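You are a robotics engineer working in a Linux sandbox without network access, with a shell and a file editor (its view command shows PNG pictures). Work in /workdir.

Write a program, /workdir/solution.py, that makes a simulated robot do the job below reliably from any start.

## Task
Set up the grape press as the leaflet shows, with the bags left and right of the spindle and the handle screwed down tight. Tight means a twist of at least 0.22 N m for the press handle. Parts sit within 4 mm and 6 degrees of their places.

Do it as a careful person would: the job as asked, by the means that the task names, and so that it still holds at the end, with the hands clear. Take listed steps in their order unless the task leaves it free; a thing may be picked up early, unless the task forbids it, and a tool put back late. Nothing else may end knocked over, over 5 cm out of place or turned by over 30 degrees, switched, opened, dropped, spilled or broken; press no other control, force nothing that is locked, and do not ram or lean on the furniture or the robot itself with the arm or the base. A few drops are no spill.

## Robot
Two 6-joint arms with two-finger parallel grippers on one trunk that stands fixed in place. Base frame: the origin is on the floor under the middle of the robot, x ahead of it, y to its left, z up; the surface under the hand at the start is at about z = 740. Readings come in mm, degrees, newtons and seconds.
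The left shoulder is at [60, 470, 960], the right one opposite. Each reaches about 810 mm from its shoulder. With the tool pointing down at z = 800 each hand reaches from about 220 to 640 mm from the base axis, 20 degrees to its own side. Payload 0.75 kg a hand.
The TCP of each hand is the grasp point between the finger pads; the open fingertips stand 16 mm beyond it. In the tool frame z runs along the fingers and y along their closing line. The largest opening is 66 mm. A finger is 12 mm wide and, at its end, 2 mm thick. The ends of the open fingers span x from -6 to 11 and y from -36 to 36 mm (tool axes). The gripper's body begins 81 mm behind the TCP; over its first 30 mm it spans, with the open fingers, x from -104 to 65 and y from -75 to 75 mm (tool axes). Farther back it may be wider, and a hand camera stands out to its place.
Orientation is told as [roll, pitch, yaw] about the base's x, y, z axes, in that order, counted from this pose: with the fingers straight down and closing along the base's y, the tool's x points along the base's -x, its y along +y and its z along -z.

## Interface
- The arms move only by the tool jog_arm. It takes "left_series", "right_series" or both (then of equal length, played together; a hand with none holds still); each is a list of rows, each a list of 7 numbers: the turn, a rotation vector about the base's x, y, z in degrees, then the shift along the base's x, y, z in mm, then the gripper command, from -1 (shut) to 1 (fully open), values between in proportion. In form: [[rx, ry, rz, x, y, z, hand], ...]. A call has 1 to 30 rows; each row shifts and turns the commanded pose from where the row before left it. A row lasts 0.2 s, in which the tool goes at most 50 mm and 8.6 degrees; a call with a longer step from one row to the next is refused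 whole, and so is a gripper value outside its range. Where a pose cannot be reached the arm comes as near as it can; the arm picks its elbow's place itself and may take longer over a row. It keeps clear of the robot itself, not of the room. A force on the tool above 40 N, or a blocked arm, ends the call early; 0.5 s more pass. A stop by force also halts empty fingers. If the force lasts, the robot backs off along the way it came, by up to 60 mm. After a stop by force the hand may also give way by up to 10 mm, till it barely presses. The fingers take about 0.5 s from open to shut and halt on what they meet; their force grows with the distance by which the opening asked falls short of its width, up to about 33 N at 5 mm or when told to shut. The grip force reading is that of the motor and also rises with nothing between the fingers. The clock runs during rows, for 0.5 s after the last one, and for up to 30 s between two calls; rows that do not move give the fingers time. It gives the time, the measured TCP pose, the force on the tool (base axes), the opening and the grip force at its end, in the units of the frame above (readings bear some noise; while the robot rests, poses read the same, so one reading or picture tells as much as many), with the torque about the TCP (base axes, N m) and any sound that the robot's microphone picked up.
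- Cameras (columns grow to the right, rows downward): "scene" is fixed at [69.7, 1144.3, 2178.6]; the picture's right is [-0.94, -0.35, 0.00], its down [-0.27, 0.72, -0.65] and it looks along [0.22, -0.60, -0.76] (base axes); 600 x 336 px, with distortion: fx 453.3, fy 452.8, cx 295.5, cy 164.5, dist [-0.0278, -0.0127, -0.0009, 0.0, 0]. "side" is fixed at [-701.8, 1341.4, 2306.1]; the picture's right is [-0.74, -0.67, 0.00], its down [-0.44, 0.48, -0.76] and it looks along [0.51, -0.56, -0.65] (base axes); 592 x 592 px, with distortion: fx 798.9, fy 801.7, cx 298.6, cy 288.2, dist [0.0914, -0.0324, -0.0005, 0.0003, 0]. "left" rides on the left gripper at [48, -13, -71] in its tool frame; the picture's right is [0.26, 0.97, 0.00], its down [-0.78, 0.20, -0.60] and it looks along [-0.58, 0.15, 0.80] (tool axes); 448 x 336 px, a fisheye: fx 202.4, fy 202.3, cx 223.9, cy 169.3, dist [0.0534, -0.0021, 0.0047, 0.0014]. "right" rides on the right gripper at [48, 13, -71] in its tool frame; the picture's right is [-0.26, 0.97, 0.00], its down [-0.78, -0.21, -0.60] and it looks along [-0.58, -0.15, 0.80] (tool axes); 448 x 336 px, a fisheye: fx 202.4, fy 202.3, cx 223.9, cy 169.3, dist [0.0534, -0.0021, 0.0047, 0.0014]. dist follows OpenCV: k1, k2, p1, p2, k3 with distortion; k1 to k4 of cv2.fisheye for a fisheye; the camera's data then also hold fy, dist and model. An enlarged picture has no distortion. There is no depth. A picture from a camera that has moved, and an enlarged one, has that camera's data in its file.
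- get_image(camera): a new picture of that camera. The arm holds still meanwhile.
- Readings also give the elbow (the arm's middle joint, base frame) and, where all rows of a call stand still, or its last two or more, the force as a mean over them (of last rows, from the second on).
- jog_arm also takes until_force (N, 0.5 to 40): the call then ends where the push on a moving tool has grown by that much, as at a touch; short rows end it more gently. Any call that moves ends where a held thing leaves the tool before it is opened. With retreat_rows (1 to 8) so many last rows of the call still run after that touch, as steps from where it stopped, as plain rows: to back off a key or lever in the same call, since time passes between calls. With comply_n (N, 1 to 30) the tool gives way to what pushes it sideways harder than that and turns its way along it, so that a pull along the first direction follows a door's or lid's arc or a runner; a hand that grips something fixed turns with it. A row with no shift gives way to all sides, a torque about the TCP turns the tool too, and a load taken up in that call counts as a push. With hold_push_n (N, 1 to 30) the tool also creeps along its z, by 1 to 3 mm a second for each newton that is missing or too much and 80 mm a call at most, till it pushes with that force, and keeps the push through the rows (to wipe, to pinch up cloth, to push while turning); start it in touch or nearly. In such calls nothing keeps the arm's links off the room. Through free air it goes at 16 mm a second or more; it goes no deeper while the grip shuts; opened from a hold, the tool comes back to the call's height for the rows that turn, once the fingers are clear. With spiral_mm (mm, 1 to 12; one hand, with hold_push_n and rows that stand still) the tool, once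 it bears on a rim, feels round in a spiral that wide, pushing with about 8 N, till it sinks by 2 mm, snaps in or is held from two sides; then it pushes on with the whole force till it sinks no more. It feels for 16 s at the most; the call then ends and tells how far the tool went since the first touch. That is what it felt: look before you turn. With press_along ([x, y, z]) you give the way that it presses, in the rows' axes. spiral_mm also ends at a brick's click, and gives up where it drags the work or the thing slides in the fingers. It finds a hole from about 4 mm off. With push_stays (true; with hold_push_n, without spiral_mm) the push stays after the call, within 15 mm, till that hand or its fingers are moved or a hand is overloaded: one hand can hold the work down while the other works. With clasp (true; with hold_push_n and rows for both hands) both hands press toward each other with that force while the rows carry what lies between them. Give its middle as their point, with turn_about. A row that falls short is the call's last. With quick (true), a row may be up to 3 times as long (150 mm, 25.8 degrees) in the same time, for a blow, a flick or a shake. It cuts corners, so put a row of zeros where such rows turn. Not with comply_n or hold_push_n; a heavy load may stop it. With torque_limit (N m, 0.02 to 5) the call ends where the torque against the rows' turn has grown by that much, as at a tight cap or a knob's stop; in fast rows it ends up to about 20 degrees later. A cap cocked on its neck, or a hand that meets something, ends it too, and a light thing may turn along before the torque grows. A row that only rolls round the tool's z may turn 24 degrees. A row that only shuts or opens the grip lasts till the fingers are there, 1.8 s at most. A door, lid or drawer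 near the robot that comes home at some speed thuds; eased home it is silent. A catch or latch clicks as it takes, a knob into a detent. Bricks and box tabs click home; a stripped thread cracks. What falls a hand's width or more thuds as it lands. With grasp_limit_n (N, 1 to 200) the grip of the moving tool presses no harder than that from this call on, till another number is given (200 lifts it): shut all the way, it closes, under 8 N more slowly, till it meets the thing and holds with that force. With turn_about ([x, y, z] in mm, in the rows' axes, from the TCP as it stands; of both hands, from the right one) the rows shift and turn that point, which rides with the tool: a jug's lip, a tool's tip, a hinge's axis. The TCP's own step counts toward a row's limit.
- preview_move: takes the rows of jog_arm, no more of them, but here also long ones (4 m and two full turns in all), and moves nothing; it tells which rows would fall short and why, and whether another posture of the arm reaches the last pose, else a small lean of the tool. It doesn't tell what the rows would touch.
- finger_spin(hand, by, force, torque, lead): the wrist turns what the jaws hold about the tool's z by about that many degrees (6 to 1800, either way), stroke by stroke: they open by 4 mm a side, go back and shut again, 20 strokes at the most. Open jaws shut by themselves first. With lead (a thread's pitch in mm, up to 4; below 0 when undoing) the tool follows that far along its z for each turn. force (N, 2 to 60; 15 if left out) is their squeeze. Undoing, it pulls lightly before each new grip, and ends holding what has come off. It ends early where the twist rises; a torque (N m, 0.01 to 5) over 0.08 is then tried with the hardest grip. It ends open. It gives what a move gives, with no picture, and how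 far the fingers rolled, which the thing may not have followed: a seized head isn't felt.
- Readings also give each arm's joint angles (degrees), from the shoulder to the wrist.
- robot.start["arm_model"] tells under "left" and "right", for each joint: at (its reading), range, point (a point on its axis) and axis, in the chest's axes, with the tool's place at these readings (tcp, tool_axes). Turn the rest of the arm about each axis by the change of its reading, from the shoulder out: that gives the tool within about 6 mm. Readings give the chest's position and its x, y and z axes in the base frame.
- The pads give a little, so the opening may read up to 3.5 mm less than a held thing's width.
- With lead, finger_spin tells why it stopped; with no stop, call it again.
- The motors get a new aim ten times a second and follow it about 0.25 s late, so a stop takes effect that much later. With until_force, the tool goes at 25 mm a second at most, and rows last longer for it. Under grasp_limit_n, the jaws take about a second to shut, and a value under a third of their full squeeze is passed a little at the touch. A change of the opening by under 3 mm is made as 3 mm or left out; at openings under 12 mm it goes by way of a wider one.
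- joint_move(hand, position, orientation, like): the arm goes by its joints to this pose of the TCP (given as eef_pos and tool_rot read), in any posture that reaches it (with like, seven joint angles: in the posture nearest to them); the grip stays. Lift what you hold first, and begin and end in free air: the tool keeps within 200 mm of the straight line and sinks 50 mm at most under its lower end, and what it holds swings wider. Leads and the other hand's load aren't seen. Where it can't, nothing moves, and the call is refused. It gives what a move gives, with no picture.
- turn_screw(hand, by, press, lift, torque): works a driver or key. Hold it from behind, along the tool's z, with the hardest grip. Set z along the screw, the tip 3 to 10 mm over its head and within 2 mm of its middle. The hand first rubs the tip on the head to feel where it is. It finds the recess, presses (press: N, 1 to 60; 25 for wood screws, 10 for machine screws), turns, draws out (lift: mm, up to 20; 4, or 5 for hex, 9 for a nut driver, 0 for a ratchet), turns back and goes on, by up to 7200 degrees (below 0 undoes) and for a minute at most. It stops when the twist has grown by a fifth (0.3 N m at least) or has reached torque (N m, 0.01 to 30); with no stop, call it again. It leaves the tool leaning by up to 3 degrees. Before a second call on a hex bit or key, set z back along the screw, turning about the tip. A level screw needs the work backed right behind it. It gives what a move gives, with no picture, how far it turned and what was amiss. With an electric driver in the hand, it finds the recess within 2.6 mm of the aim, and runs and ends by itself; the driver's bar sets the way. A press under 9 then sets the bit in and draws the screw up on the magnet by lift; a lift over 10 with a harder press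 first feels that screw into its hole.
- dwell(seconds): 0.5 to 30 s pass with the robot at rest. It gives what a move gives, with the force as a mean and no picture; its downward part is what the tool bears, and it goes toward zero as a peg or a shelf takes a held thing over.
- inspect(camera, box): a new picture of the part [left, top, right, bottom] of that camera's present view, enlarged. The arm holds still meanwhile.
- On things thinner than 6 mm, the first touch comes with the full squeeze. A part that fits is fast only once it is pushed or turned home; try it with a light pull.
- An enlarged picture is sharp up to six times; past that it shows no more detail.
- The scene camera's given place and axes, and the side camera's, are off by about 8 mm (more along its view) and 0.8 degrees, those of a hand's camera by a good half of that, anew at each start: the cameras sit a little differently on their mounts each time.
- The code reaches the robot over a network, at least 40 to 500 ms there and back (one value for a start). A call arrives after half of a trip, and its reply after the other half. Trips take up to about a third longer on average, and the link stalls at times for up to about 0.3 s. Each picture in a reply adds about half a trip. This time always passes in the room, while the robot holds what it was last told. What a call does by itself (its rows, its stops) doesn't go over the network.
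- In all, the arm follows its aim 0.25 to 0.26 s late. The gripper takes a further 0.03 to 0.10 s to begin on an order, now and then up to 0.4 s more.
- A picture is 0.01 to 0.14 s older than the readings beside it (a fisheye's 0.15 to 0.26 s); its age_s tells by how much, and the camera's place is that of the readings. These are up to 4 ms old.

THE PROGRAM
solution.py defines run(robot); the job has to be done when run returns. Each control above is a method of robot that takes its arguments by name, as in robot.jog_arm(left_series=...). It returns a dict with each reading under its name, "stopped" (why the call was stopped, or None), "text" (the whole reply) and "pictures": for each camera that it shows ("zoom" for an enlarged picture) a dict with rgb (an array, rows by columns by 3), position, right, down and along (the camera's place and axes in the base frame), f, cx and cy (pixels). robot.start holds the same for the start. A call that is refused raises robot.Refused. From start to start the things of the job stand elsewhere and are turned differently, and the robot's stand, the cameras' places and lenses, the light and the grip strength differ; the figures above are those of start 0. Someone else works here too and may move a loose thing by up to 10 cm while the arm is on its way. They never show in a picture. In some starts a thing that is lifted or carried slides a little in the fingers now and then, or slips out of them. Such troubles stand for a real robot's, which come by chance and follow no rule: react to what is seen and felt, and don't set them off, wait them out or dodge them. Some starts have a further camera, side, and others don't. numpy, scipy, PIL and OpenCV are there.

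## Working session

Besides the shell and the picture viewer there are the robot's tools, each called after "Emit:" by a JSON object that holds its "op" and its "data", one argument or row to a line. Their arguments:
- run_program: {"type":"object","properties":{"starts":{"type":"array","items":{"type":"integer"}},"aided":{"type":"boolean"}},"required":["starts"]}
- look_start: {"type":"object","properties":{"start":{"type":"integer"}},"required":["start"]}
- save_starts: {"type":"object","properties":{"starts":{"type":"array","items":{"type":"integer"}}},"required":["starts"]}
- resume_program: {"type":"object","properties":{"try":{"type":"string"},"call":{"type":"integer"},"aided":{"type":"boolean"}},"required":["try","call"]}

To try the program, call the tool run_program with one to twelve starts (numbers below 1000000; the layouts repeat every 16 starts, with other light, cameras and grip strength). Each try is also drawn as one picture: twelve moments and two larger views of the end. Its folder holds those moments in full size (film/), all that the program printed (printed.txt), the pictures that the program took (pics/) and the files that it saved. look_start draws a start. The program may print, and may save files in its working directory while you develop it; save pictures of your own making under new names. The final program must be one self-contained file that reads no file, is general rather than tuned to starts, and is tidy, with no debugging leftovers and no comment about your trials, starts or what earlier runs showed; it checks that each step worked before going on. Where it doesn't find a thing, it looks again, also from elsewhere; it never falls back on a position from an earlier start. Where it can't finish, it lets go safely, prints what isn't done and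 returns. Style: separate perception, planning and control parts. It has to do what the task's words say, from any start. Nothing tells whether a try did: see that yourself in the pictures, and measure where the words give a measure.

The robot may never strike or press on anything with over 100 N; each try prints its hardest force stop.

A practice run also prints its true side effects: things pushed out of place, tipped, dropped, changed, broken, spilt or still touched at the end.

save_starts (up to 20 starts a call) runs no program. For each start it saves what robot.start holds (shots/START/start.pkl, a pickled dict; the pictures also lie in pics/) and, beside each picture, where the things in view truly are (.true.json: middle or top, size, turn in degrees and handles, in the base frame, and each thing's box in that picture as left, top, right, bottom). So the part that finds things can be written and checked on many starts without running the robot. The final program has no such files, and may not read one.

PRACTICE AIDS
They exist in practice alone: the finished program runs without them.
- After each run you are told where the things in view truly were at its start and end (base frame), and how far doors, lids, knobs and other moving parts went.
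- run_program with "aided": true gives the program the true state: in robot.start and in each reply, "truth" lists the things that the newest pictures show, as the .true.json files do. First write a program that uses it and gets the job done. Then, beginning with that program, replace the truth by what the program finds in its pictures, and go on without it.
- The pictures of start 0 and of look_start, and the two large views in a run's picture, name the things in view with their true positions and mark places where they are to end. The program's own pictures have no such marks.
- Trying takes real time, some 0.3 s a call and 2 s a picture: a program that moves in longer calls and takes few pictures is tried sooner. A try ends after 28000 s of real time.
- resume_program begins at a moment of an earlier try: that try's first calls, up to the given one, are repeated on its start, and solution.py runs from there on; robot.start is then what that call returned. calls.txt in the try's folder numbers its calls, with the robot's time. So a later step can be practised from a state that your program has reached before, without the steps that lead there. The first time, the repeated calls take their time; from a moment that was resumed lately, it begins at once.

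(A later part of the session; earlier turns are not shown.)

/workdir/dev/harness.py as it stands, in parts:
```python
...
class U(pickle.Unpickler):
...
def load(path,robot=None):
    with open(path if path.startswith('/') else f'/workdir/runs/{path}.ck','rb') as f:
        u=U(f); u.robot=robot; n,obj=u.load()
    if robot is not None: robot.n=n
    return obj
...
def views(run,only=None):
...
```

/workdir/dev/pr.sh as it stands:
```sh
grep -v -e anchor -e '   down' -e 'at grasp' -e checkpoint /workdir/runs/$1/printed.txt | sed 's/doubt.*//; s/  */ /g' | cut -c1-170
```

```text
start 30: the program ran to its end; ended at 2645 s after 1427 calls; force stops 1, the hardest at 40 N; side effects: none; picture: runs/025_start30/film.png
truly, at the start (base frame, mm): oak stave middle [328.0, 401.0, 803.0], turned -86.0 degrees; oak stave middle [331.0, 357.0, 803.0], turned -86.0 degrees; oak stave middle [334.0, 313.0, 803.0], turned -86.0 degrees; oak stave middle [337.0, 270.0, 803.0], turned -86.0 degrees; oak stave middle [408.0, 407.0, 803.0], turned -86.0 degrees; oak stave middle [411.0, 363.0, 803.0], turned -86.0 degrees; oak stave middle [414.0, 319.0, 803.0], turned -86.0 degrees; oak stave middle [417.0, 275.0, 803.0], turned -86.0 degrees; iron hoop middle [562.0, -320.0, 751.0], turned -180.0 degrees; grape bag middle [391.0, -96.0, 775.0], turned 89.0 degrees; grape bag middle [607.0, -132.0, 775.0], turned 32.0 degrees; pressing board middle [358.0, -321.0, 755.0], turned 95.0 degrees; spacer block middle [554.0, 400.0, 752.0], turned 15.0 degrees; spacer block middle [557.0, 238.0, 752.0], turned 168.0 degrees; thrust washer middle [652.0, 334.0, 744.0], turned 50.0 degrees; press handle middle [332.0, 57.0, 753.0], turned -88.0 degrees
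truly, at the end (base frame, mm): oak stave middle [443.0, 49.0, 837.0], turned 0.0 degrees; oak stave middle [462.0, 97.0, 837.0], turned 135.0 degrees; oak stave middle [462.0, 3.0, 837.0], turned -135.0 degrees; oak stave middle [558.0, 97.0, 837.0], turned -135.0 degrees; oak stave middle [577.0, 50.0, 837.0], turned 0.0 degrees; oak stave middle [510.0, -17.0, 837.0], turned 90.0 degrees; oak stave middle [510.0, 117.0, 837.0], turned 90.0 degrees; oak stave middle [557.0, 3.0, 837.0], turned 135.0 degrees; iron hoop middle [554.0, 258.0, 751.0], turned 45.0 degrees; grape bag middle [511.0, 82.0, 815.0], turned 89.0 degrees; grape bag middle [510.0, 20.0, 815.0], turned -91.0 degrees; pressing board middle [358.0, -321.0, 755.0], turned 95.0 degrees; spacer block middle [554.0, 400.0, 752.0], turned 15.0 degrees; spacer block middle [557.0, 238.0, 752.0], turned 168.0 degrees; thrust washer middle [652.0, 334.0, 744.0], turned 50.0 degrees; press handle middle [332.0, 57.0, 753.0], turned -88.0 degrees
 -0.14] [-1.  1.  1.  1. -1. -1.] [-0.08 -0.97  1.21  0.09 -0.44  0.1 ]
      far 1 [ 3.2 -3.  13.2] [ 0.01  0.    0.35 -0.01  0.4   0.07] [-1.  1.  1.  1. -1. -1.] [-0.07 -0.97  1.34  0.09 -0.3   0.13]
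      far 2 [ 3.1 -2.9 13.7] [ 0.02  0.    0.87 -0.03 -0.1   0.09] [-1.  1.  1.  1. -1. -1.] [-0.07 -0.97  1.64  0.08 -0.33  0.16]
      far 3 [ 1.1 -1.2 12.6] [ 0.03  1.09  0.16 -0.09 -0.13  0.08] [-1.  1. -1.  1.  1. -1.] [-0.06 -0.54  1.71  0.05 -0.38  0.2 ]
      far 4 [ 2.4 -2.4 12.9] [ 0.04  1.06  0.19 -0.1   0.32  0.09] [-1.  1. -1.  1.  1. -1.] [-0.04 -0.14  1.78  0.01 -0.26  0.23]
Trying again: the left hand is held up by something.
   anchor left share 0.00 n 0 d [0. 0. 0.] [0. 0. 0.] doubt [inf inf inf inf inf inf]
   anchor right share 0.91 n 205 d [-0.4  0.7  0.4] [-0.1 -0.1 -0. ] doubt [0.1 0.1 0.1 0.5 0.5 0.5]
   held hoop share 0.89 n 331 d [-1.   0.8  0.6] [ 0.  -0.2 -0.1] doubt [0.2 0.2 0.2 0.9 0.8 0.9]
      far 0 [-1.4  1.2 -7.8] [-0.01 -1.01  0.36  0.28 -0.1   0.02] [-1.  1.  1.  1. -1.  1.] [-0.01 -0.63  0.22  0.18 -0.06  0.01]
      far 1 [-0.3  0.4 -6.1] [-0.03 -0.85  0.37  0.1   0.03 -0.19] [-1. -1.  1.  1. -1.  1.] [-0.03 -1.23  0.48  0.24 -0.04 -0.12]
   down 7 [ 0.5 -0.3  8.4]
   anchor left share 0.00 n 0 d [0. 0. 0.] [0. 0. 0.] doubt [inf inf inf inf inf inf]
   anchor right share 0.88 n 198 d [-0.1  0.7  0.5] [-0.  -0.1 -0. ] doubt [0.1 0.1 0.1 0.5 0.5 0.5]
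   held hoop share 0.84 n 305 d [0.1 0.4 0.5] [-0.  -0.1 -0. ] doubt [0.2 0.2 0.2 0.7 0.6 0.7]
   let go at [-0.3  0.   2.6]
   anchor left share 0.00 n 0 d [0. 0. 0.] [0. 0. 0.] doubt [inf inf inf inf inf inf]
   anchor right share 0.88 n 199 d [0.1 0.4 0.6] [-0.  -0.1 -0. ] doubt [0.1 0.1 0.1 0.5 0.5 0.5]
   placed hoop share 0.83 n 322 d [ 0.1  0.1 -2. ] [ 0.  -0.2 -0.6] doubt [0.3 0.2 0.2 0.7 0.8 0.7]
GIVEUP the hoop does not get into its place
Traceback (most recent call last):
  File "solution.py", line 8, in run
    parts(robot,c,range(15))
    ~~~~~^^^^^^^^^^^^^^^^^^^
  File "/workdir/dev/exp.py", line 12, in parts
    try: a.install(places[i],lambda:a.rests(places[i].kind,places[i+1:]))
         ~~~~~~~~~^^^^^^^^^^^^^^^^^^^^^^^^^^^^^^^^^^^^^^^^^^^^^^^^^^^^^^^
  File "/workdir/dev/lib.py", line 1893, in install
    raise GiveUp(f"the {place.kind.name} does not get into its place")
lib.GiveUp: the hoop does not get into its place
wall 3350 cpu 507 MB 205 {'jog_arm': (788, 1957), 'joint_move': (2, 2), 'dwell': (269, 345), 'get_image': (27, 39), 'inspect': (340, 447)}

start 31: the program ran to its end; ended at 1848 s after 1323 calls; force stops 0; side effects: none; picture: runs/025_start31/film.png
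truly, at the start (base frame, mm): oak stave middle [488.0, 219.0, 803.0], turned -86.0 degrees; oak stave middle [491.0, 175.0, 803.0], turned -86.0 degrees; oak stave middle [494.0, 131.0, 803.0], turned -86.0 degrees; oak stave middle [497.0, 87.0, 803.0], turned -86.0 degrees; oak stave middle [568.0, 224.0, 803.0], turned -86.0 degrees; oak stave middle [571.0, 180.0, 803.0], turned -86.0 degrees; oak stave middle [574.0, 136.0, 803.0], turned -86.0 degrees; oak stave middle [577.0, 92.0, 803.0], turned -86.0 degrees; iron hoop middle [726.0, -470.0, 751.0], turned 20.0 degrees; grape bag middle [442.0, -331.0, 775.0], turned -130.0 degrees; grape bag middle [658.0, -293.0, 775.0], turned -139.0 degrees; pressing board middle [468.0, -482.0, 755.0], turned -132.0 degrees; spacer block middle [444.0, 318.0, 752.0], turned 116.0 degrees; spacer block middle [675.0, 371.0, 752.0], turned -12.0 degrees; thrust washer middle [744.0, 246.0, 744.0], turned 151.0 degrees; press handle middle [332.0, -139.0, 753.0], turned -123.0 degrees
truly, at the end (base frame, mm): oak stave middle [513.0, -148.0, 837.0], turned -135.0 degrees; oak stave middle [560.0, -33.0, 837.0], turned -90.0 degrees; oak stave middle [608.0, -52.0, 837.0], turned -135.0 degrees; oak stave middle [627.0, -100.0, 837.0], turned 180.0 degrees; oak stave middle [493.0, -100.0, 837.0], turned -180.0 degrees; oak stave middle [607.0, -148.0, 837.0], turned -45.0 degrees; oak stave middle [513.0, -53.0, 837.0], turned 135.0 degrees; oak stave middle [561.0, -167.0, 837.0], turned 90.0 degrees; iron hoop middle [403.0, -222.0, 751.0], turned 135.0 degrees; grape bag middle [560.0, -68.0, 815.0], turned 91.0 degrees; grape bag middle [561.0, -130.0, 815.0], turned -88.0 degrees; pressing board middle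 [468.0, -482.0, 755.0], turned -132.0 degrees; spacer block middle [444.0, 318.0, 752.0], turned 116.0 degrees; spacer block middle [675.0, 371.0, 752.0], turned -12.0 degrees; thrust washer middle [744.0, 246.0, 744.0], turned 151.0 degrees; press handle middle [332.0, -139.0, 753.0], turned -123.0 degrees
.1 0.1 0.1 0.1 0.4 0.3]
   held hoop share 0.77 n 407 d [-0.3 -0.3 -0.3] [0.1 0.1 0.1] doubt [0.1 0.1 0.2 0.4 0.4 0.5]
   peck IN  [ 0.3 -0.1  2.7] [-1.2  0.7 -4.5] [-0.3  1.  -4.7]
      far 0 [ 3.2  2.8 15.2] [ 0.02  0.    0.4  -0.18  0.27 -0.14] [-1.  1.  1. -1. -1. -1.] [ 0.31 -0.26  0.43  0.06  0.18  0.28]
      far 1 [ 3.4  3.1 15.9] [-0.06  0.    0.68  0.02  0.09 -0.11] [-1.  1.  1. -1. -1. -1.] [ 0.29 -0.26  0.64  0.06  0.2   0.25]
      far 2 [ 0.7  0.7 15.1] [-0.09  1.68 -0.54  0.19  0.25 -0.13] [-1.  1. -1. -1.  1. -1.] [0.26 0.3  0.46 0.12 0.29 0.21]
      far 3 [ 1.8  1.5 14.9] [ 0.05  1.19  0.36 -0.17 -0.17 -0.04] [-1.  1. -1.  1.  1. -1.] [0.27 0.69 0.58 0.07 0.23 0.19]
      far 4 [ 3.   2.6 14.9] [-0.    1.13  0.39 -0.09  0.24 -0.03] [-1.  1.  1. -1. -1. -1.] [0.27 1.06 0.7  0.04 0.31 0.18]
Trying again: the right hand is held up by something.
   anchor right share 0.93 n 108 d [ 0.2 -2.  -1.9] [-0.   0.  -0.1] doubt [0.1 0.1 0.1 0.3 0.3 0.4]
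   anchor left share 0.94 n 32 d [ 1.  -1.1  0.7] [ 0.  -0.  -0.1] doubt [0.1 0.1 0.1 1.  0.6 0.7]
   held hoop share 0.81 n 446 d [-0.4  0.9  1.3] [0.5 0.6 0.2] doubt [0.1 0.1 0.2 0.5 0.5 0.6]
   down 7 [0.5 0.2 8.7]
   anchor right share 0.94 n 62 d [-0.3 -1.4 -1. ] [ 0.   0.  -0.1] doubt [0.1 0.1 0.1 0.3 0.4 0.4]
   anchor left share 0.94 n 31 d [ 0.9 -1.2  0.7] [ 0.  -0.  -0.1] doubt [0.1 0.1 0.1 1.  0.6 0.7]
   held hoop share 0.74 n 419 d [ 0.  -0.2 -0.7] [-0.   0.1  0.1] doubt [0.1 0.1 0.1 0.5 0.5 0.5]
   let go at [-0.2  0.6  1.1]
   anchor right share 0.96 n 106 d [ 0.2 -2.  -1.7] [-0.   0.  -0.1] doubt [0.1 0.1 0.1 0.3 0.3 0.4]
   anchor left share 0.88 n 29 d [ 1.  -1.2  0.8] [ 0.  -0.  -0.1] doubt [0.1 0.1 0.1 1.  0.6 0.7]
   placed hoop share 0.79 n 487 d [-0.5  0.4 -1.4] [-0.2  0.1 -0.3] doubt [0.1 0.1 0.1 0.5 0.5 0.5]
GIVEUP the hoop does not get into its place
Traceback (most recent call last):
  File "solution.py", line 8, in run
    parts(robot,c,range(15))
    ~~~~~^^^^^^^^^^^^^^^^^^^
  File "/workdir/dev/exp.py", line 12, in parts
    try: a.install(places[i],lambda:a.rests(places[i].kind,places[i+1:]))
         ~~~~~~~~~^^^^^^^^^^^^^^^^^^^^^^^^^^^^^^^^^^^^^^^^^^^^^^^^^^^^^^^
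  File "/workdir/dev/lib.py", line 1893, in install
    raise GiveUp(f"the {place.kind.name} does not get into its place")
lib.GiveUp: the hoop does not get into its place
wall 2539 cpu 110 MB 206 {'jog_arm': (709, 1703), 'joint_move': (2, 1), 'dwell': (240, 274), 'get_image': (18, 25), 'inspect': (354, 384)}
```

```bash
cd /workdir
for s in 16 17 18 19 20 23 24 28 30 31; do echo "-- $s: $(grep -c 'peck' runs/025_start$s/printed.txt) $(sed -n '1,/== 10/p' runs/025_start$s/printed.txt | grep -c 'peck out') out, $(sed -n '1,/== 10/p' runs/025_start$s/printed.txt | grep -c 'peck IN') in; $(grep 'done9' runs/025_start$s/printed.txt)"; sed -n '1,/== 10/p' runs/025_start$s/printed.txt | grep -e Trying -e STOP -e SOUND -e GIVE | cut -c1-110; sed -n '1,/== 10/p' runs/025_start$s/printed.txt | grep sits | awk '{printf "%s/%s ",$4,$7}'; echo; done; sh dev/pr.sh 025_start16 | sed -n '/== 10/,$p' | grep -v far | head -42
```

```text
-- 16: 16 3 out, 9 in; checkpoint done9 call 850 time 1455.6
2.5/0.7 1.3/0.6 0.8/0.4 0.4/0.0 0.9/0.3 0.4/0.1 0.5/0.2 0.2/0.2 0.8/0.2 0.4/0.2 
-- 17: 20 2 out, 11 in; checkpoint done9 call 989 time 1578.9
   STOPPED 288 stopped in row 5 (right hand): the held thing left the tool; the commanded pose is now the meas
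Trying again: the right arm stopped: stopped in row 5 (right hand): the held thing left the tool; the commande
1.0/0.5 1.7/0.9 0.3/0.1 0.4/0.1 0.4/0.2 0.5/0.1 0.7/0.1 0.5/0.2 0.4/0.1 0.7/0.2 
-- 18: 12 1 out, 11 in; checkpoint done9 call 922 time 1391.6
   STOPPED 238 stopped in row 3 (right hand): the force on the tool passed its limit at 41 N (the readings are
Trying again: the right arm stopped: stopped in row 3 (right hand): the force on the tool passed its limit at 
1.9/0.4 2.0/0.6 0.7/0.2 0.8/0.2 0.8/0.2 0.8/0.3 0.3/0.3 0.5/0.1 1.0/0.2 0.5/0.2 
-- 19: 11 0 out, 10 in; checkpoint done9 call 839 time 1265.0
Trying again: the bag is not where it was.
Trying again: the stave is not where it was.
0.8/1.2 1.4/0.6 0.4/0.6 0.4/0.4 0.9/0.2 0.4/0.2 0.3/0.3 0.5/0.2 0.5/0.1 0.9/0.3 
-- 20: 17 0 out, 10 in; checkpoint done9 call 793 time 1365.1
1.1/0.1 1.7/0.6 0.3/0.6 0.4/0.1 0.5/0.2 0.5/0.2 1.0/0.1 0.5/0.2 0.6/0.2 0.3/0.2 
-- 23: 17 2 out, 11 in; checkpoint done9 call 831 time 1336.3
0.5/0.3 1.2/0.5 0.3/0.1 0.6/0.1 0.5/0.1 0.5/0.1 0.8/0.1 0.4/0.3 0.7/0.1 0.6/0.2 
-- 24: 19 0 out, 11 in; checkpoint done9 call 813 time 1311.4
Trying again: the stave has slid in the fingers.
1.3/0.4 2.0/0.7 0.8/0.1 0.7/0.1 0.6/0.1 0.5/0.1 0.4/0.5 0.4/0.3 0.5/0.2 1.5/0.6 
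-- 28: 34 1 out, 9 in; checkpoint done9 call 766 time 1223.0
   STOPPED 152 stopped in row 5 (right hand): the held thing left the tool; the commanded pose is now the meas
Trying again: the right arm stopped: stopped in row 5 (right hand): the held thing left the tool; the commande
Trying again: the stave has slid in the fingers.
Trying again: the stave has slid in the fingers.
1.1/0.4 0.5/1.5 0.8/0.0 0.7/0.2 0.3/0.1 0.5/0.1 0.3/0.2 0.8/0.2 0.8/0.4 0.7/0.1 
-- 30: 16 1 out, 9 in; checkpoint done9 call 993 time 1952.9
Trying again: the fingers did not shut on the bag.
Trying again: the fingers did not shut on the bag.
Trying again: the fingers did not shut on the bag.
Trying again: the fingers did not shut on the bag.
   STOPPED 312 stopped in row 6 (right hand): the force on the tool passed its limit at 40 N (the readings are
Trying again: the right arm stopped: stopped in row 6 (right hand): the force on the tool passed its limit at 
Trying again: the fingers did not shut on the bag.
Trying again: the right hand is held up by something.
Trying again: the fingers did not shut on the bag.
Trying again: the fingers did not shut on the bag.
Trying again: the bag has slid in the fingers.
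1.6/0.8 1.5/1.0 0.4/0.1 0.5/0.1 0.4/0.2 0.7/0.2 0.5/0.2 0.6/0.3 0.3/0.2 1.1/0.3 
-- 31: 19 0 out, 12 in; checkpoint done9 call 880 time 1254.6
1.3/0.5 1.5/1.9 0.5/0.2 0.8/0.1 0.7/0.2 0.3/0.1 1.0/0.4 0.8/0.1 0.6/0.2 1.2/0.2 
== 10
hoop call 850 right tilt 30 w 14 drop 0 cost 0.7 True
 close hoop share 0.88 n 217 d [ 3.3 -0.3 -4. ] [-0.1 0.2 0.3] 
 close hoop share 0.84 n 208 d [ 0.1 -0.1 0.3] [-0. 0. -0.1] 
 shut 12.6 23.3 for 13.5 [1.1 0.6 0.3]
 held hoop share 0.91 n 503 d [-0.9 0.7 2.8] [ 1.4 -0.1 0.1] 
 held hoop share 0.85 n 463 d [ 0.2 -0.2 0.2] [ 0.2 -0.1 0. ] 
 peck IN [-0.1 0.4 1.7] [-0.6 -0.1 -2. ] [-1.3 0.1 -8.2]
Trying again: the right hand is held up by something.
 held hoop share 0.87 n 480 d [0.5 0.2 0.4] [ 0.2 -0.2 -0.1] 
 held hoop share 0.88 n 487 d [0.2 0.5 1.4] [ 1.2 -1. 0.1] 
 peck IN [ 0.1 -0. 3. ] [ 0.3 0.8 -0.2] [ 0.1 0.3 -3.2] [ 0.2 -1.2 -7.1]
Trying again: the right hand is held up by something.
 held hoop share 0.85 n 460 d [ 1.1 0.8 -1.1] [ 0. 0.1 -0.8] 
 held hoop share 0.85 n 465 d [ 0.2 -0.3 -0.3] [-0. -0.1 0.1] 
 let go at [-0.4 0.6 2.5]
 placed hoop share 0.79 n 477 d [ 0.4 0.5 -1.4] [0.2 0.3 0.5] 
hoop call 956 right tilt 30 w 14 drop 0 cost 0.8 True
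 close hoop share 0.97 n 243 d [-0.6 1.5 -1.4] [-0. 0.1 -0. ] 
 close hoop share 0.92 n 198 d [ 0. -0.1 0. ] [-0.1 -0. 0.2] 
 shut 12.8 23.4 for 13.5 [0.6 0.2 0.1]
 held hoop share 0.96 n 529 d [-0.7 0.9 2.8] [ 1.6 -0.8 -0.4] 
 held hoop share 0.82 n 441 d [ 0.1 -0.5 -0.2] [0.1 0. 0. ] 
 peck IN [ 0.7 -0.7 7.2] [ 1. -0.2 -1.8] [ 0.2 -0.4 -5.8]
 let go at [0.7 0.4 0.3]
 placed hoop share 0.75 n 323 d [-0.2 -0.7 -1.7] [0.2 0. 0.3] 
The hoop sits 1.9 mm and 0.3 degrees from its place.
== 11
board call 1004 right tilt 35 w 40 drop 0 cost 1.0 True
 close board share 0.75 n 255 d [ 0.6 1.1 -1.5] [ 0. 0.1 -0.7] 
 close board share 0.78 n 252 d [-0.2 -0.1 0.1] [-0. 0. -0.8] 
 shut 37.8 22.7 for 40 [ 0.9 0. -0.3]
 held board share 0.82 n 475 d [-0.8 -0.5 -0.5] [-0. -0.1 -0.2] 
 held board share 0.81 n 467 d [1.6 2.5 0.2] [ 6.2 -3.6 0.1] 
Trying again: the board has slid in the fingers.
 held board share 0.82 n 483 d [ 0.2 0.6 -0.5] [ 1.5 -1.7 0. ] 
 held board share 0.86 n 494 d [0.1 0. 0.4] [ 0.5 -0.5 0.1] 
 peck IN [-22.9 -26.7 -15. ] [-21.4 -25.2 -15.5]
Trying again: the right hand is held up by something.
 held board share 0.15 n 86 d [ 1.2 13.8 -11.1] [19.2 1.3 0.1] 
 held board share 0.07 n 35 d [ 0.3 -2.4 -0.3] [-0.9 -0.4 0. ] 
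 let go at [ 0.5 -0.1 2.8]
```

```bash
cd /workdir; grep -n "" runs/025_start16/printed.txt | sed -n '/== 11/,$p' | grep -v anchor | sed 's/doubt.*//; s/  */ /g' | cut -c1-150 | head -50; python3 - <<'E'
import sys; sys.path.insert(0,'/workdir/dev')
import harness as H
V=H.views('025_start16',range(850,1080)); print([(d['n'],d['hand'][0]) for d in V])
E
```

```text
419:== 11
420:board call 1004 right tilt 35 w 40 drop 0 cost 1.0 True
421: close board share 0.75 n 255 d [ 0.6 1.1 -1.5] [ 0. 0.1 -0.7] 
422: close board share 0.78 n 252 d [-0.2 -0.1 0.1] [-0. 0. -0.8] 
423: at grasp [0.7 0.1 0.1]
424: shut 37.8 22.7 for 40 [ 0.9 0. -0.3]
427: held board share 0.82 n 475 d [-0.8 -0.5 -0.5] [-0. -0.1 -0.2] 
428: far 1 [ -4.6 -2.8 -10.7] [-0.15 1.91 -5.28 0.02 2.03 0.16] [-1. 1. -1. 1. 1. -1.] [-0.13 3. -3. -0.15 3. 0.57]
429: far 2 [ -3.4 -1.6 -10.4] [-0.14 -0.42 -0.6 0.1 -0.57 -0.24] [-1. 1. -1. 1. 1. -1.] [-0.2 2.81 -3. -0.1 2.74 0.47]
430: far 3 [ -2.5 -2.1 -11.2] [-0.09 1.31 -4.3 0.11 1.9 0.17] [-1. -1. -1. 1. -1. -1.] [-0.24 3. -3. -0.05 3. 0.54]
431: far 0 [ -1.4 -2.8 -11.8] [ 0.14 0. -3.09 -0.28 1.23 0.11] [-1. -1. -1. 1. -1. -1.] [-0.18 3. -3. -0.16 3. 0.59]
432: far 1 [ -2. -3.3 -12.2] [-0.05 0.6 -2.95 0.35 0.87 -0.19] [ 1. 1. -1. -1. 1. 1.] [-0.2 3. -3. -0.03 3. 0.51]
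433: down 119 [ -2. -3.3 106.5]
436: held board share 0.81 n 467 d [1.6 2.5 0.2] [ 6.2 -3.6 0.1] 
437:Trying again: the board has slid in the fingers.
440: held board share 0.82 n 483 d [ 0.2 0.6 -0.5] [ 1.5 -1.7 0. ] 
441: far 0 [-25.2 -23.9 -11.5] [-0.42 2.78 -5.32 0.34 2.48 -0.38] [-1. 1. -1. 1. 1. -1.] [-0.06 0.38 -0.73 0.05 0.34 -0.05]
442: far 1 [-23.7 -22.7 -11.4] [-0.33 1.83 -3.5 0.14 1.77 -0.17] [-1. 1. -1. 1. -1. -1.] [-0.1 0.64 -1.23 0.07 0.59 -0.08]
443: far 2 [-23.1 -22.1 -11.6] [-0.32 1.99 -3.92 0.15 2.27 -0.17] [-1. 1. -1. 1. 1. -1.] [-0.15 0.93 -1.81 0.09 0.93 -0.1 ]
444: far 3 [-22.8 -23.4 -11.7] [-0.23 1.86 -3.63 0.14 1.87 -0.1 ] [-1. 1. -1. 1. 1. -1.] [-0.18 1.2 -2.33 0.11 1.2 -0.12]
445: far 0 [-20.2 -21.1 -8.5] [-0.19 -0.37 1.18 0.12 -0.48 0.03] [-1. 1. -1. 1. -1. -1.] [-0.21 1.14 -2.14 0.13 1.12 -0.11]
446: far 1 [-21.5 -23.3 -9.1] [-0.04 2.8 -5.15 -0.18 2.9 0.14] [-1. -1. 1. 1. -1. -1.] [-0.22 1.57 -2.92 0.1 1.56 -0.09]
447: down 119 [-21.5 -23.3 109.6]
450: held board share 0.86 n 494 d [0.1 0. 0.4] [ 0.5 -0.5 0.1] 
451: far 0 [-20.3 -24. -9.6] [ 0.04 2.12 -3.93 -0.07 2.47 0.06] [-1. 1. -1. 1. 1. -1.] [-0.21 1.89 -3. 0.09 1.93 -0.08]
452: far 1 [-21.4 -25. -14. ] [ 0.03 1.24 -2.83 -0.08 1.35 0.06] [-1. 1. -1. 1. 1. -1.] [-0.21 2.06 -3. 0.08 2.12 -0.07]
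453: far 2 [-22.9 -26.7 -18.5] [-0. 1.15 -3.31 0.02 1.08 0.04] [-1. 1. -1. 1. 1. -1.] [-0.21 2.21 -3. 0.08 2.26 -0.07]
454: peck IN [-22.9 -26.7 -15. ] [-21.4 -25.2 -15.5]
455: far 0 [-0.9 -1.4 7. ] [-0. -0.06 1.51 0.05 -1.68 0.04] [-1. -1. 1. -1. -1. 1.] [-0.21 2.17 -1.94 0.12 1.08 -0.04]
456: down 77 [-0.9 -1.2 82.1]
457: down 58 [ 0.7 0.2 57.7]
458: down 39 [-0.4 -2. 34.6]
459: far 0 [ 1.3 3.1 12.6] [-0.02 0. 0.89 -0.25 -0.36 0.06] [ 1. -1. 1. -1. -1. 1.] [-0.19 2.17 -2.03 0.18 0.9 -0.21]
460: far 1 [ 1.9 3.9 12.2] [-0.03 0. 0.44 -0.19 0.33 0.1 ] [ 1. -1. 1. -1. -1. 1.] [-0.2 2.17 -1.86 0.11 1.03 -0.17]
461: far 2 [ 2. 4.1 12. ] [-0.08 0.59 0.75 -0.06 0.11 -0.11] [ 1. 1. 1. -1. 1. 1.] [-0.23 2.4 -1.57 0.09 1.07 -0.22]
462: far 3 [ 2.6 4.7 11.5] [-0.1 0. 0.87 0.03 0.27 -0.07] [-1. 1. 1. -1. -1. 1.] [-0.27 2.4 -1.23 0.1 1.18 -0.24]
463: far 4 [ 2.6 4.5 11.5] [-0.11 0.68 0.39 0.12 0.66 -0.33] [-1. 1. -1. -1. 1. 1.] [-0.32 2.67 -1.07 0.15 1.44 -0.37]
464:Trying again: the right hand is held up by something.
467: held board share 0.15 n 86 d [ 1.2 13.8 -11.1] [19.2 1.3 0.1] 
468: far 0 [ 4.7 3.1 10.2] [ 0.14 1.39 -0.43 -0.99 0.74 0.02] [ 1. 1. -1. 1. -1. -1.] [ 0.06 0.59 -0.18 -0.42 0.32 0.01]
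469: far 1 [ 5. 3.3 10. ] [ 0.12 1.08 0.23 -0.32 -0.02 0.21] [ 1. 1. -1. -1. 1. -1.] [ 0.11 1.05 -0.08 -0.56 0.31 0.1 ]
470: far 2 [5.2 3.8 9.7] [ 0.09 1. 0.29 -0.39 0.05 0.32] [ 1. 1. -1. -1. 1. 1.] [ 0.15 1.48 0.04 -0.73 0.33 0.23]
471: down 7 [ 0.6 -2.5 5.5]
474: held board share 0.07 n 35 d [ 0.3 -2.4 -0.3] [-0.9 -0.4 0. ] 
475: let go at [ 0.5 -0.1 2.8]
478: placed board share 0.04 n 25 d [-0.5 -3. -1. ] [-0.1 -0.2 0. ] 
479:Trying again: the board is not where it was put.
480: again board share 0.30 n 106 d [ 0.5 35.8 0. ] [ -0. 0. -105.2] 
481:board call 1121 left tilt 30 w 40 drop 0 cost 0.8 True
482: close board share 0.11 n 36 d [-16.5 -19.7 -3.1] [-0.1 0. -2.2] Traceback (most recent call last):
  File "<stdin>", line 3, in <module>
  File "/workdir/dev/harness.py", line 50, in views
    v.rgb=v.picture['rgb']=cv2.imread(glob.glob(f'/workdir/runs/{run}/pics/{d["n"]:03d}_*.png')[0])[:,:,::-1].copy()
                                      ~~~~~~~~~~~~~~~~~~~~~~~~~~~~~~~~~~~~~~~~~~~~~~~~~~~~~~~~~^^^
IndexError: list index out of range
```

```bash
cd /workdir; ls runs/025_start16/pics | sed -n '1,4p;400,404p' | tr '\n' ' '; ls runs/025_start16/pics | wc -l; ls runs/025_start16/pics | sort -n | tail -3;  sh dev/pr.sh 025_start30 | sed -n '/== 1$/,/== 2/p' | grep -v -e far -e again | cut -c1-130| head -48; for s in 17 28; do sh dev/pr.sh 025_start$s | grep -B3 -A7 STOPPED | cut -c1-120; done
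```

```text
000_left.json 000_left.png 000_right.json 000_right.png 470_zoom.png 472_zoom.json 472_zoom.png 473_zoom.json 473_zoom.png 660
1328_zoom.png
1332_zoom.json
1332_zoom.png
== 1
bag call 189 right tilt 0 w 45 drop 0 cost 3.5 False
 close bag share 0.79 n 126 d [ 2.7 2.4 -1.8] [0.1 0. 2.4] 
 close bag share 0.74 n 121 d [ 0.1 0.8 -0.8] [ 0. -0. 1.1] 
 shut 49.7 32.8 for 45.4 [6.4 1.8 0.4]
bag call 216 right tilt 0 w 45 drop 0 cost 3.9 False
 close bag share 0.74 n 175 d [ 2.8 1.5 -1. ] [-0.1 -0.2 -0.3] 
 close bag share 0.67 n 186 d [ 0.5 1.3 -1. ] [ 0. -0.2 0.4] 
 shut 49.7 33.2 for 45.4 [-0.2 -0.5 -0.4]
bag call 242 right tilt 0 w 45 drop 0 cost 4.1 False
 close bag share 0.90 n 149 d [-0.1 2. -1.7] [-0.1 0. 4.1] 
 close bag share 0.67 n 109 d [ 1.6 -1.2 -0.9] [ 0.1 0. -0.3] 
 shut 50.9 32.6 for 45.4 [ 4.9 1.7 -3.3]
bag call 271 right tilt 0 w 45 drop 0 cost 4.5 False
 close bag share 0.82 n 195 d [ 2.6 -0.7 0.3] [ 0.7 -0.5 1.2] 
 close bag share 0.82 n 180 d [1.1 0.5 0.7] [ 0.2 -0. -3. ] 
 shut 50.4 32.2 for 45.4 [5. 2.3 1.5]
bag call 295 right tilt 0 w 45 drop 0 cost 4.9 False
 close bag share 0.86 n 159 d [ 1. -0.4 0.6] [ 0.1 -0.3 1.3] 
 close bag share 0.82 n 147 d [2.3 1.9 0.8] [ 0.4 -1. -0.8] 
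 STOPPED 312 stopped in row 6 (right hand): the force on the tool passed its limit at 40 N (the readings are from after the stop);
bag call 319 right tilt 30 w 43 drop 0 cost 9.0 True
 close bag share 0.69 n 221 d [ 1.7 0.3 -1.5] [-0.2 0.2 0.5] 
 close bag share 0.77 n 245 d [ 0.3 -0.9 -0. ] [-1.1 -0.1 0. ] 
 shut 0.0 24.6 for 42.5 [ 7.6 -5.2 11.4]
bag call 339 right tilt 35 w 45 drop 0 cost 4.1 False
 close bag share 0.78 n 186 d [ 8. -3. -4.3] [ 0.2 -0. -11.1] 
 close bag share 0.79 n 241 d [ 1.4 -0.9 1.1] [ 0.2 -0.1 -2.2] 
bag call 359 right tilt 15 w 45 drop 0 cost 5.2 False
 close bag share 0.78 n 149 d [0.8 1.2 0.7] [ 0.1 -0.1 -0.7] 
 close bag share 0.76 n 145 d [0.4 0. 0.1] [ 0.1 -0. -0.5] 
 shut 51.1 32.8 for 45.4 [ 0.8 -0. -1.6]
bag call 375 right tilt 15 w 45 drop 0 cost 5.6 False
 close bag share 0.77 n 148 d [0.5 0.3 0.5] [ 0.2 -0.2 -0.9] 
 close bag share 0.71 n 139 d [-0.1 -1. 0.8] [-0.1 0. 0. ] 
 shut 50.0 33.4 for 45.4 [-0.9 -0.7 -0.7]
bag call 394 right tilt 10 w 45 drop 0 cost 5.9 False
 close bag share 0.81 n 170 d [ 0.4 0.9 -0.1] [ 0.1 -0.2 -0.4] 
 close bag share 0.80 n 161 d [ 1.3 0. -0.6] [-0.1 -0. -1.7] 
 shut 48.8 32.7 for 45.4 [0.5 0.6 1.8]
 held bag share 0.64 n 242 d [ 2.8 10.4 8.4] [ 7.5 -3.7 -2.3] 
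 held bag share 0.52 n 260 d [-1.4 1.7 -4.4] [-1.4 1.1 0.3] 
 held bag share 0.56 n 282 d [ 0.4 -0.2 0.6] [-0.5 -0.4 -0.2] 
 let go at [0.6 2.3 4.1]
 placed bag share 0.76 n 408 d [-0.8 -1. 0.9] [ 0.9 -0.4 -0.7] 
bag call 451 right tilt 35 w 43 drop 2 cost 3.4 True
 close bag share 0.65 n 161 d [-0.9 0. -2. ] [-0.1 0. 0.4] 
 close bag share 0.67 n 168 d [-0.2 0.3 -0.6] [-0.1 -0. -0. ] 
 close bag share 0.95 n 148 d [-2.2 1.4 -5.9] [-0. 0.2 -0.4] 
 close bag share 0.85 n 106 d [-0.2 0.2 1.8] [-0. 0. -0.1] 
 shut 45.2 32.8 for 44.2 [ 0.3 -0.4 -0.1]
 STOPPED 288 stopped in row 5 (right hand): the held thing left the tool; the commanded pose is now the measured one
Trying again: the right arm stopped: stopped in row 5 (right hand): the held thing left the tool; the commanded pose is 
 again bag share 0.77 n 112 d [ -0.3 -12.4 -0. ] [-0.1 -0.6 -5.5] 
bag call 296 right tilt 20 w 44 drop 0 cost 2.1 True
 close bag share 0.96 n 144 d [ 1.2 3.5 -6. ] [-0. 0.1 7.9] 
 close bag share 0.94 n 118 d [ 0.1 -0.4 1.2] [-0. 0. -0.2] 
 shut 45.2 33.2 for 44.2 [ 0.3 -0.5 -0.5]
 held bag share 0.83 n 223 d [-0.1 -0.3 4.6] [-0.3 -0.4 -0.5] 
 close bag share 0.90 n 178 d [-1.6 -1.9 -3.3] [ 0.1 -0. 2. ] 
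 close bag share 0.85 n 121 d [-0.4 -0.3 -0.3] [-0.1 -0. 0.3] 
 shut 45.0 33.1 for 42.5 [ 1. 0.3 -1.1]
 STOPPED 152 stopped in row 5 (right hand): the held thing left the tool; the commanded pose is now the measured one
Trying again: the right arm stopped: stopped in row 5 (right hand): the held thing left the tool; the commanded pose is 
 again bag share 0.76 n 105 d [11.7 1. -0. ] [ 0.1 -0.2 1.3] 
bag call 159 right tilt 35 w 43 drop 0 cost 2.0 True
 close bag share 0.87 n 170 d [-3.5 -0.4 -2. ] [-0. -0. -2.] 
 close bag share 0.79 n 106 d [-1.1 -0.6 -0.9] [-0. -0. -1.4] 
 shut 45.2 33.5 for 42.5 [ 0.5 -0.5 -0.6]
 held bag share 0.78 n 320 d [-2.1 -3.6 -1.1] [-1.3 2.9 -3.4] 
```

```bash
cd /workdir; python3 - <<'E'
import sys; sys.path.insert(0,'/workdir/dev')
import harness as H, pickle, numpy as np
for s,n in ((18,238),(22,184),(27,230),(30,312)):
    L=pickle.load(open(f'runs/025_start{s}/glides.pk','rb')); print(s)
    for d in [d for d in L if n-3<=d['n']<=n]: print('  ',d['n'],d['load'],'want',d['want'].round(),'read',d['readings'].round(1),'aim',d['aim'].round(1),'miss',d['miss'].round(1))
E
sh dev/pr.sh 025_start18 | grep -B6 -A3 STOPPED | cut -c1-120
```

```text
18
   235 bag want [  50.   39.   74.  -32.   50. -112.] read [  48.6   39.1   74.5  -28.9   50.6 -110.4] aim [  49.1   38.8   74.1  -29.4   50.  -110.1] miss [ 1.2 -1.6 -1.3]
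   236 bag want [  50.   41.   75.  -33.   47. -110.] read [  48.8   39.4   75.4  -30.6   49.2 -108. ] aim [  49.2   40.5   75.3  -30.9   47.4 -108. ] miss [ 2.6 -0.5 14.3]
   237 bag want [  50.   41.   75.  -33.   47. -110.] read [  48.8   39.3   75.7  -30.8   48.7 -107.6] aim [  49.2   40.9   75.4  -30.5   47.1 -108. ] miss [ 2.9 -0.5 13.8]
22
   181 bag want [  59.   58.   21.  -53.   70. -116.] read [  59.2   62.2   14.1  -53.4   73.5 -118. ] aim [  59.2   56.4   23.5  -55.4   68.8 -113.6] miss [-5.9 -7.1 -8.1]
   182 bag want [  59.   58.   21.  -53.   70. -116.] read [  59.3   62.4   16.5  -53.5   72.  -116. ] aim [  59.    53.2   23.5  -55.8   67.8 -112.6] miss [ -5.9  -3.1 -23.6]
   183 bag want [  59.   62.   21.  -54.   68. -112.] read [  59.1   62.3   16.9  -54.6   69.8 -112.5] aim [  59.    53.2   23.5  -57.2   65.4 -109. ] miss [ 0.4  3.6 25.3]
27
   227 bag want [ 50.  55.  21. -23.  84.  48.] read [ 50.6  55.1  19.7 -25.4  83.6  51.4] aim [ 50.7  53.3  21.  -25.8  82.4  51.8] miss [-3.8 -5.  -0.5]
   228 bag want [ 50.  55.  21. -23.  84.  48.] read [ 50.7  55.2  20.3 -25.4  83.5  51.3] aim [ 50.8  51.3  22.4 -25.9  82.1  51.8] miss [-5.1 -5.2 -5.1]
   229 bag want [ 50.  56.  21. -23.  82.  49.] read [ 50.7  58.5  17.3 -25.5  83.4  51.5] aim [ 50.8  54.5  22.7 -26.   80.2  52.6] miss [-1.1 -0.8 -3.6]
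30
   309 None want [31. 58. 40. -2. 56. 95.] read [31.6 58.3 40.8 -2.5 54.2 96. ] aim [31.2 56.8 35.8 -0.9 59.7 94. ] miss [ 3.3  2.  -2.6]
   310 None want [31. 60. 44. -2. 50. 95.] read [31.5 58.3 41.9 -2.7 47.9 95.6] aim [31.2 59.6 40.1 -1.  53.2 94.1] miss [17.3  9.1 37.6]
   311 None want [31. 60. 44. -2. 50. 95.] read [31.3 58.3 41.8 -2.1 48.6 95.2] aim [31.2 59.8 40.3 -0.6 53.6 94.3] miss [15.6  8.  36.2]
 shut 45.2 22.2 for 44.2 [ 1.1 -0.1 -1. ]
 held bag share 0.68 n 244 d [-1.3 -0.5 5. ] [-0.6 1.3 0.5] 
 far 0 [-0.8 0.3 -7. ] [-0.04 -0.78 0.25 -0.14 -0.31 0.34] [ 1. -1. 1. -1. -1. 1.] [-0.05 -0.42 0.17 -0.08 -0.3 0.23]
 far 0 [ 0.9 -1.1 6.3] [-0.02 0.67 -0.19 0.44 -0.07 -0.3 ] [ 1. 1. 1. -1. -1. 1.] [ 0.02 0.05 0.24 0.14 -0.54 -0.04]
 far 0 [ 2.6 -0.5 14.3] [ 0.01 1.27 0.26 0.2 -1.02 -0.18] [ 1. 1. 1. -1. -1. 1.] [ 0.31 0.62 0.17 -0.22 -0.91 0.04]
 far 1 [ 2.9 -0.5 13.8] [ 0.06 1.37 -0.09 0.4 -0.54 -0.57] [ 1. 1. 1. 1. -1. 1.] [ 0.34 1.1 0.14 -0.08 -1.1 -0.16]
 STOPPED 238 stopped in row 3 (right hand): the force on the tool passed its limit at 41 N (the readings are from after 
Trying again: the right arm stopped: stopped in row 3 (right hand): the force on the tool passed its limit at 41 N (the 
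 held bag share 0.76 n 303 d [ 1.8 0.4 -0.6] [ 1.1 -0.2 -0.9] 
 held bag share 0.69 n 277 d [-0.1 0.1 0.5] [-0.1 -0.1 -0.2] 
```

```bash
cd /workdir; grep -v anchor runs/025_start18/printed.txt | grep -B13 -A18 STOPPED | sed 's/doubt.*//; s/  */ /g' | cut -c1-100; echo; sh dev/pr.sh 025_start19 | sed -n '/== 10/,$p' | grep -v -e "far [1-4]" | cut -c1-110 | head -36; python3 - <<'E'
import sys,glob,re; sys.path.insert(0,'/workdir/dev')
import harness as H
P=sorted(int(re.match(r'\d+',p.split('/')[-1]).group()) for p in glob.glob('runs/025_start16/pics/*.png')); 
f=open('runs/025_start16/views.pk','rb'); N=[]
while f.peek(1):
    u=H.U(f); u.robot=None; N.append(u.load()['n'])
print(P[:12],N[:8],len(P),len(N),P[-3:],N[-3:]); print([(a,b) for a,b in zip(P[4:],N)][::40])
E
```

```text
 held bag share 0.68 n 244 d [-1.3 -0.5 5. ] [-0.6 1.3 0.5] 
 far 0 [-0.8 0.3 -7. ] [-0.04 -0.78 0.25 -0.14 -0.31 0.34] [ 1. -1. 1. -1. -1. 1.] [-0.05 -0.42 0.17
 down 172 [ -0.1 0.5 171.1]
 down 151 [ 1.2 -0.5 151.7]
 down 130 [ -0.1 -0.6 130.7]
 far 0 [ 0.9 -1.1 6.3] [-0.02 0.67 -0.19 0.44 -0.07 -0.3 ] [ 1. 1. 1. -1. -1. 1.] [ 0.02 0.05 0.24 0
 down 110 [ -1.1 0.1 105.4]
 down 89 [ 0.1 -1. 91. ]
 down 69 [ 0.1 -0.7 70.1]
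 down 48 [-0.1 -1.1 48.6]
 down 28 [ 1.2 -1.6 26.3]
 far 0 [ 2.6 -0.5 14.3] [ 0.01 1.27 0.26 0.2 -1.02 -0.18] [ 1. 1. 1. -1. -1. 1.] [ 0.31 0.62 0.17 -0
 far 1 [ 2.9 -0.5 13.8] [ 0.06 1.37 -0.09 0.4 -0.54 -0.57] [ 1. 1. 1. 1. -1. 1.] [ 0.34 1.1 0.14 -0.
 STOPPED 238 stopped in row 3 (right hand): the force on the tool passed its limit at 41 N (the read
Trying again: the right arm stopped: stopped in row 3 (right hand): the force on the tool passed its
 held bag share 0.76 n 303 d [ 1.8 0.4 -0.6] [ 1.1 -0.2 -0.9] 
 down 7 [-2.2 -0.8 5.7]
 held bag share 0.69 n 277 d [-0.1 0.1 0.5] [-0.1 -0.1 -0.2] 
 let go at [ 0.3 -0.5 0.9]
 placed bag share 0.70 n 304 d [-1.1 -1.1 0.4] [-0.5 0.7 0.1] 
bag call 276 right tilt 20 w 43 drop 5 cost 2.2 True
 close bag share 0.83 n 140 d [-1.5 -2. -3. ] [-0. 0. -0.5] 
 close bag share 0.86 n 135 d [-1. 1. -1.1] [-0. 0. 0.1] 
 at grasp [ 0.7 -0.4 0.2]
 shut 45.0 21.9 for 42.5 [ 1. -0.1 0.1]
 held bag share 0.79 n 166 d [0.7 1.8 3.1] [-0.7 -0.3 0.4] 
 far 0 [-0.5 2.4 -8.7] [-0.09 -1.02 0.35 -0.23 0.01 0.33] [-1. -1. 1. 1. -1. 1.] [ 0. -0.69 0.55 -0.
 far 0 [-0.5 -0.2 -5.4] [-0.03 -0.29 -0.43 0.02 0.23 -0.07] [-1. -1. 1. -1. -1. 1.] [-0.01 -0.89 0.6
 down 174 [ -0.1 -0.4 176. ]
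 down 153 [ -0.7 -0.3 149.3]
 down 132 [ -0.3 0.2 134.7]
 down 111 [ -0.5 -0.3 108.9]

== 10
hoop call 839 right tilt 30 w 14 drop 0 cost 0.7 True
 close hoop share 0.79 n 203 d [ 3.3 -1.8 -4.6] [0. 0.3 0.4] 
 close hoop share 0.80 n 196 d [ 0.2 -0.1 -0. ] [0. 0.1 0. ] 
 shut 12.5 33.4 for 13.5 [-0.3 -0.1 -0.1]
 held hoop share 0.83 n 451 d [-1.5 1.8 4.5] [ 2.5 -0.1 -0.1] 
 far 0 [-2.3 -1.9 -6.3] [-0.04 0. -0.95 0.09 0.14 0.06] [ 1. 1. 1. -1. 1. 1.] [-0.01 -0.59 0.42 -0.07 -0.62 0.
 held hoop share 0.76 n 412 d [ 0.2 -0.1 -0. ] [0.1 0. 0. ] 
 peck IN [-0.1 -0.3 4.1] [-0.6 0.7 -1.3] [-1. 0. -5.3]
 far 0 [1.7 4.2 8.9] [-0.25 -0. 1.3 0.34 -0.3 0.08] [ 1. 1. 1. -1. -1. 1.] [-0.2 -0.59 1.07 0.24 -0.51 0.58]
 let go at [0.3 0.3 4.4]
 placed hoop share 0.69 n 298 d [-0.4 -0.8 -1.8] [0.3 0.2 0.2] 
The hoop sits 2.0 mm and 0.4 degrees from its place.
== 11
board call 890 right tilt 35 w 40 drop 0 cost 1.0 True
 close board share 0.76 n 260 d [ 0. -0.1 -3.4] [ 0.1 0.2 -0.1] 
 close board share 0.75 n 241 d [ 0. -0.2 -0.3] [-0.1 0.1 0. ] 
 shut 38.4 32.7 for 40 [-0.7 0.3 -0.4]
 held board share 0.82 n 476 d [-1.1 0.4 0.1] [-0.2 -0.2 0.1] 
 far 0 [1.8 0.6 6.6] [0.06 0. 0.79 0.02 0.02 0.06] [1. 1. 1. 1. 1. 1.] [ 0.01 -2.5 3. 0.1 -2.36 -0.14]
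 held board share 0.81 n 452 d [0.1 0.2 0.1] [ 0. -0. -0.] 
 far 0 [ 1. 2. 16.4] [ 0.05 -0. 4.08 -0.34 -1.86 0.13] [ 1. 1. -1. 1. 1. 1.] [ 0.05 -2.5 3. 0.01 -2.33 -0.07]
Trying again: the right hand is held up by something.
 held board share 0.83 n 479 d [-0.7 -0. -0.4] [ 0. -0.1 -0.8] 
 far 0 [-3.5 -1.7 -7.1] [-0.07 -1.55 2.18 -0.19 -1.16 0.29] [-1. 1. 1. 1. -1. -1.] [-0.04 -0.96 1.35 -0.12 -0.
 far 0 [ 0.5 0.8 20.7] [-0.02 -0.17 3.61 -0.02 -0.77 -0.08] [-1. -1. 1. 1. -1. 1.] [-0.1 -2.93 3. 0.08 -3. 0.2
 held board share 0.84 n 474 d [0.1 0. 0.4] [ 0.1 -0.1 0. ] 
 far 0 [-0.4 -1.4 7.3] [ 0.02 -0.12 1.5 0.09 -0.48 -0. ] [-1. 1. 1. 1. 1. -1.] [-0.05 -3. 3. 0.1 -2.79 0.21]
Trying again: the right hand is held up by something.
 held board share 0.82 n 476 d [0.1 0.1 0.1] [-0. 0. 0.4] 
 far 0 [ 1.5 0.2 19.6] [ 0.02 0.5 2.1 0.18 -0.48 -0.02] [-1. -1. 1. -1. 1. -1.] [ 0.1 -2.87 3. 0.09 -2.73 -0.1
Trying again: the right hand is held up by something.
 held board share 0.90 n 343 d [ 1.5 -1.1 -0.3] [ 0.1 0.3 -0.1] 
 far 0 [104. 107.9 128.4] [-10.33 2.79 26.34 20.7 3.6 -65. ] [-1. 1. 1. 1. 1. -1.] [-0.26 0.07 0.67 0.52 0.09 
 STOPPED 998 stopped in row 24 (right hand): the held thing left the tool; the commanded pose is now the measu
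Trying again: the right arm stopped: stopped in row 24 (right hand): the held thing left the tool; the command
[0, 0, 0, 0, 11, 13, 17, 19, 23, 25, 29, 31] [9, 11, 14, 16, 19, 21, 24, 26] 330 326 [1324, 1328, 1332] [1258, 1262, 1266]
[(11, 9), (158, 129), (317, 276), (480, 432), (634, 581), (811, 754), (967, 907), (1107, 1045), (1307, 1241)]
```

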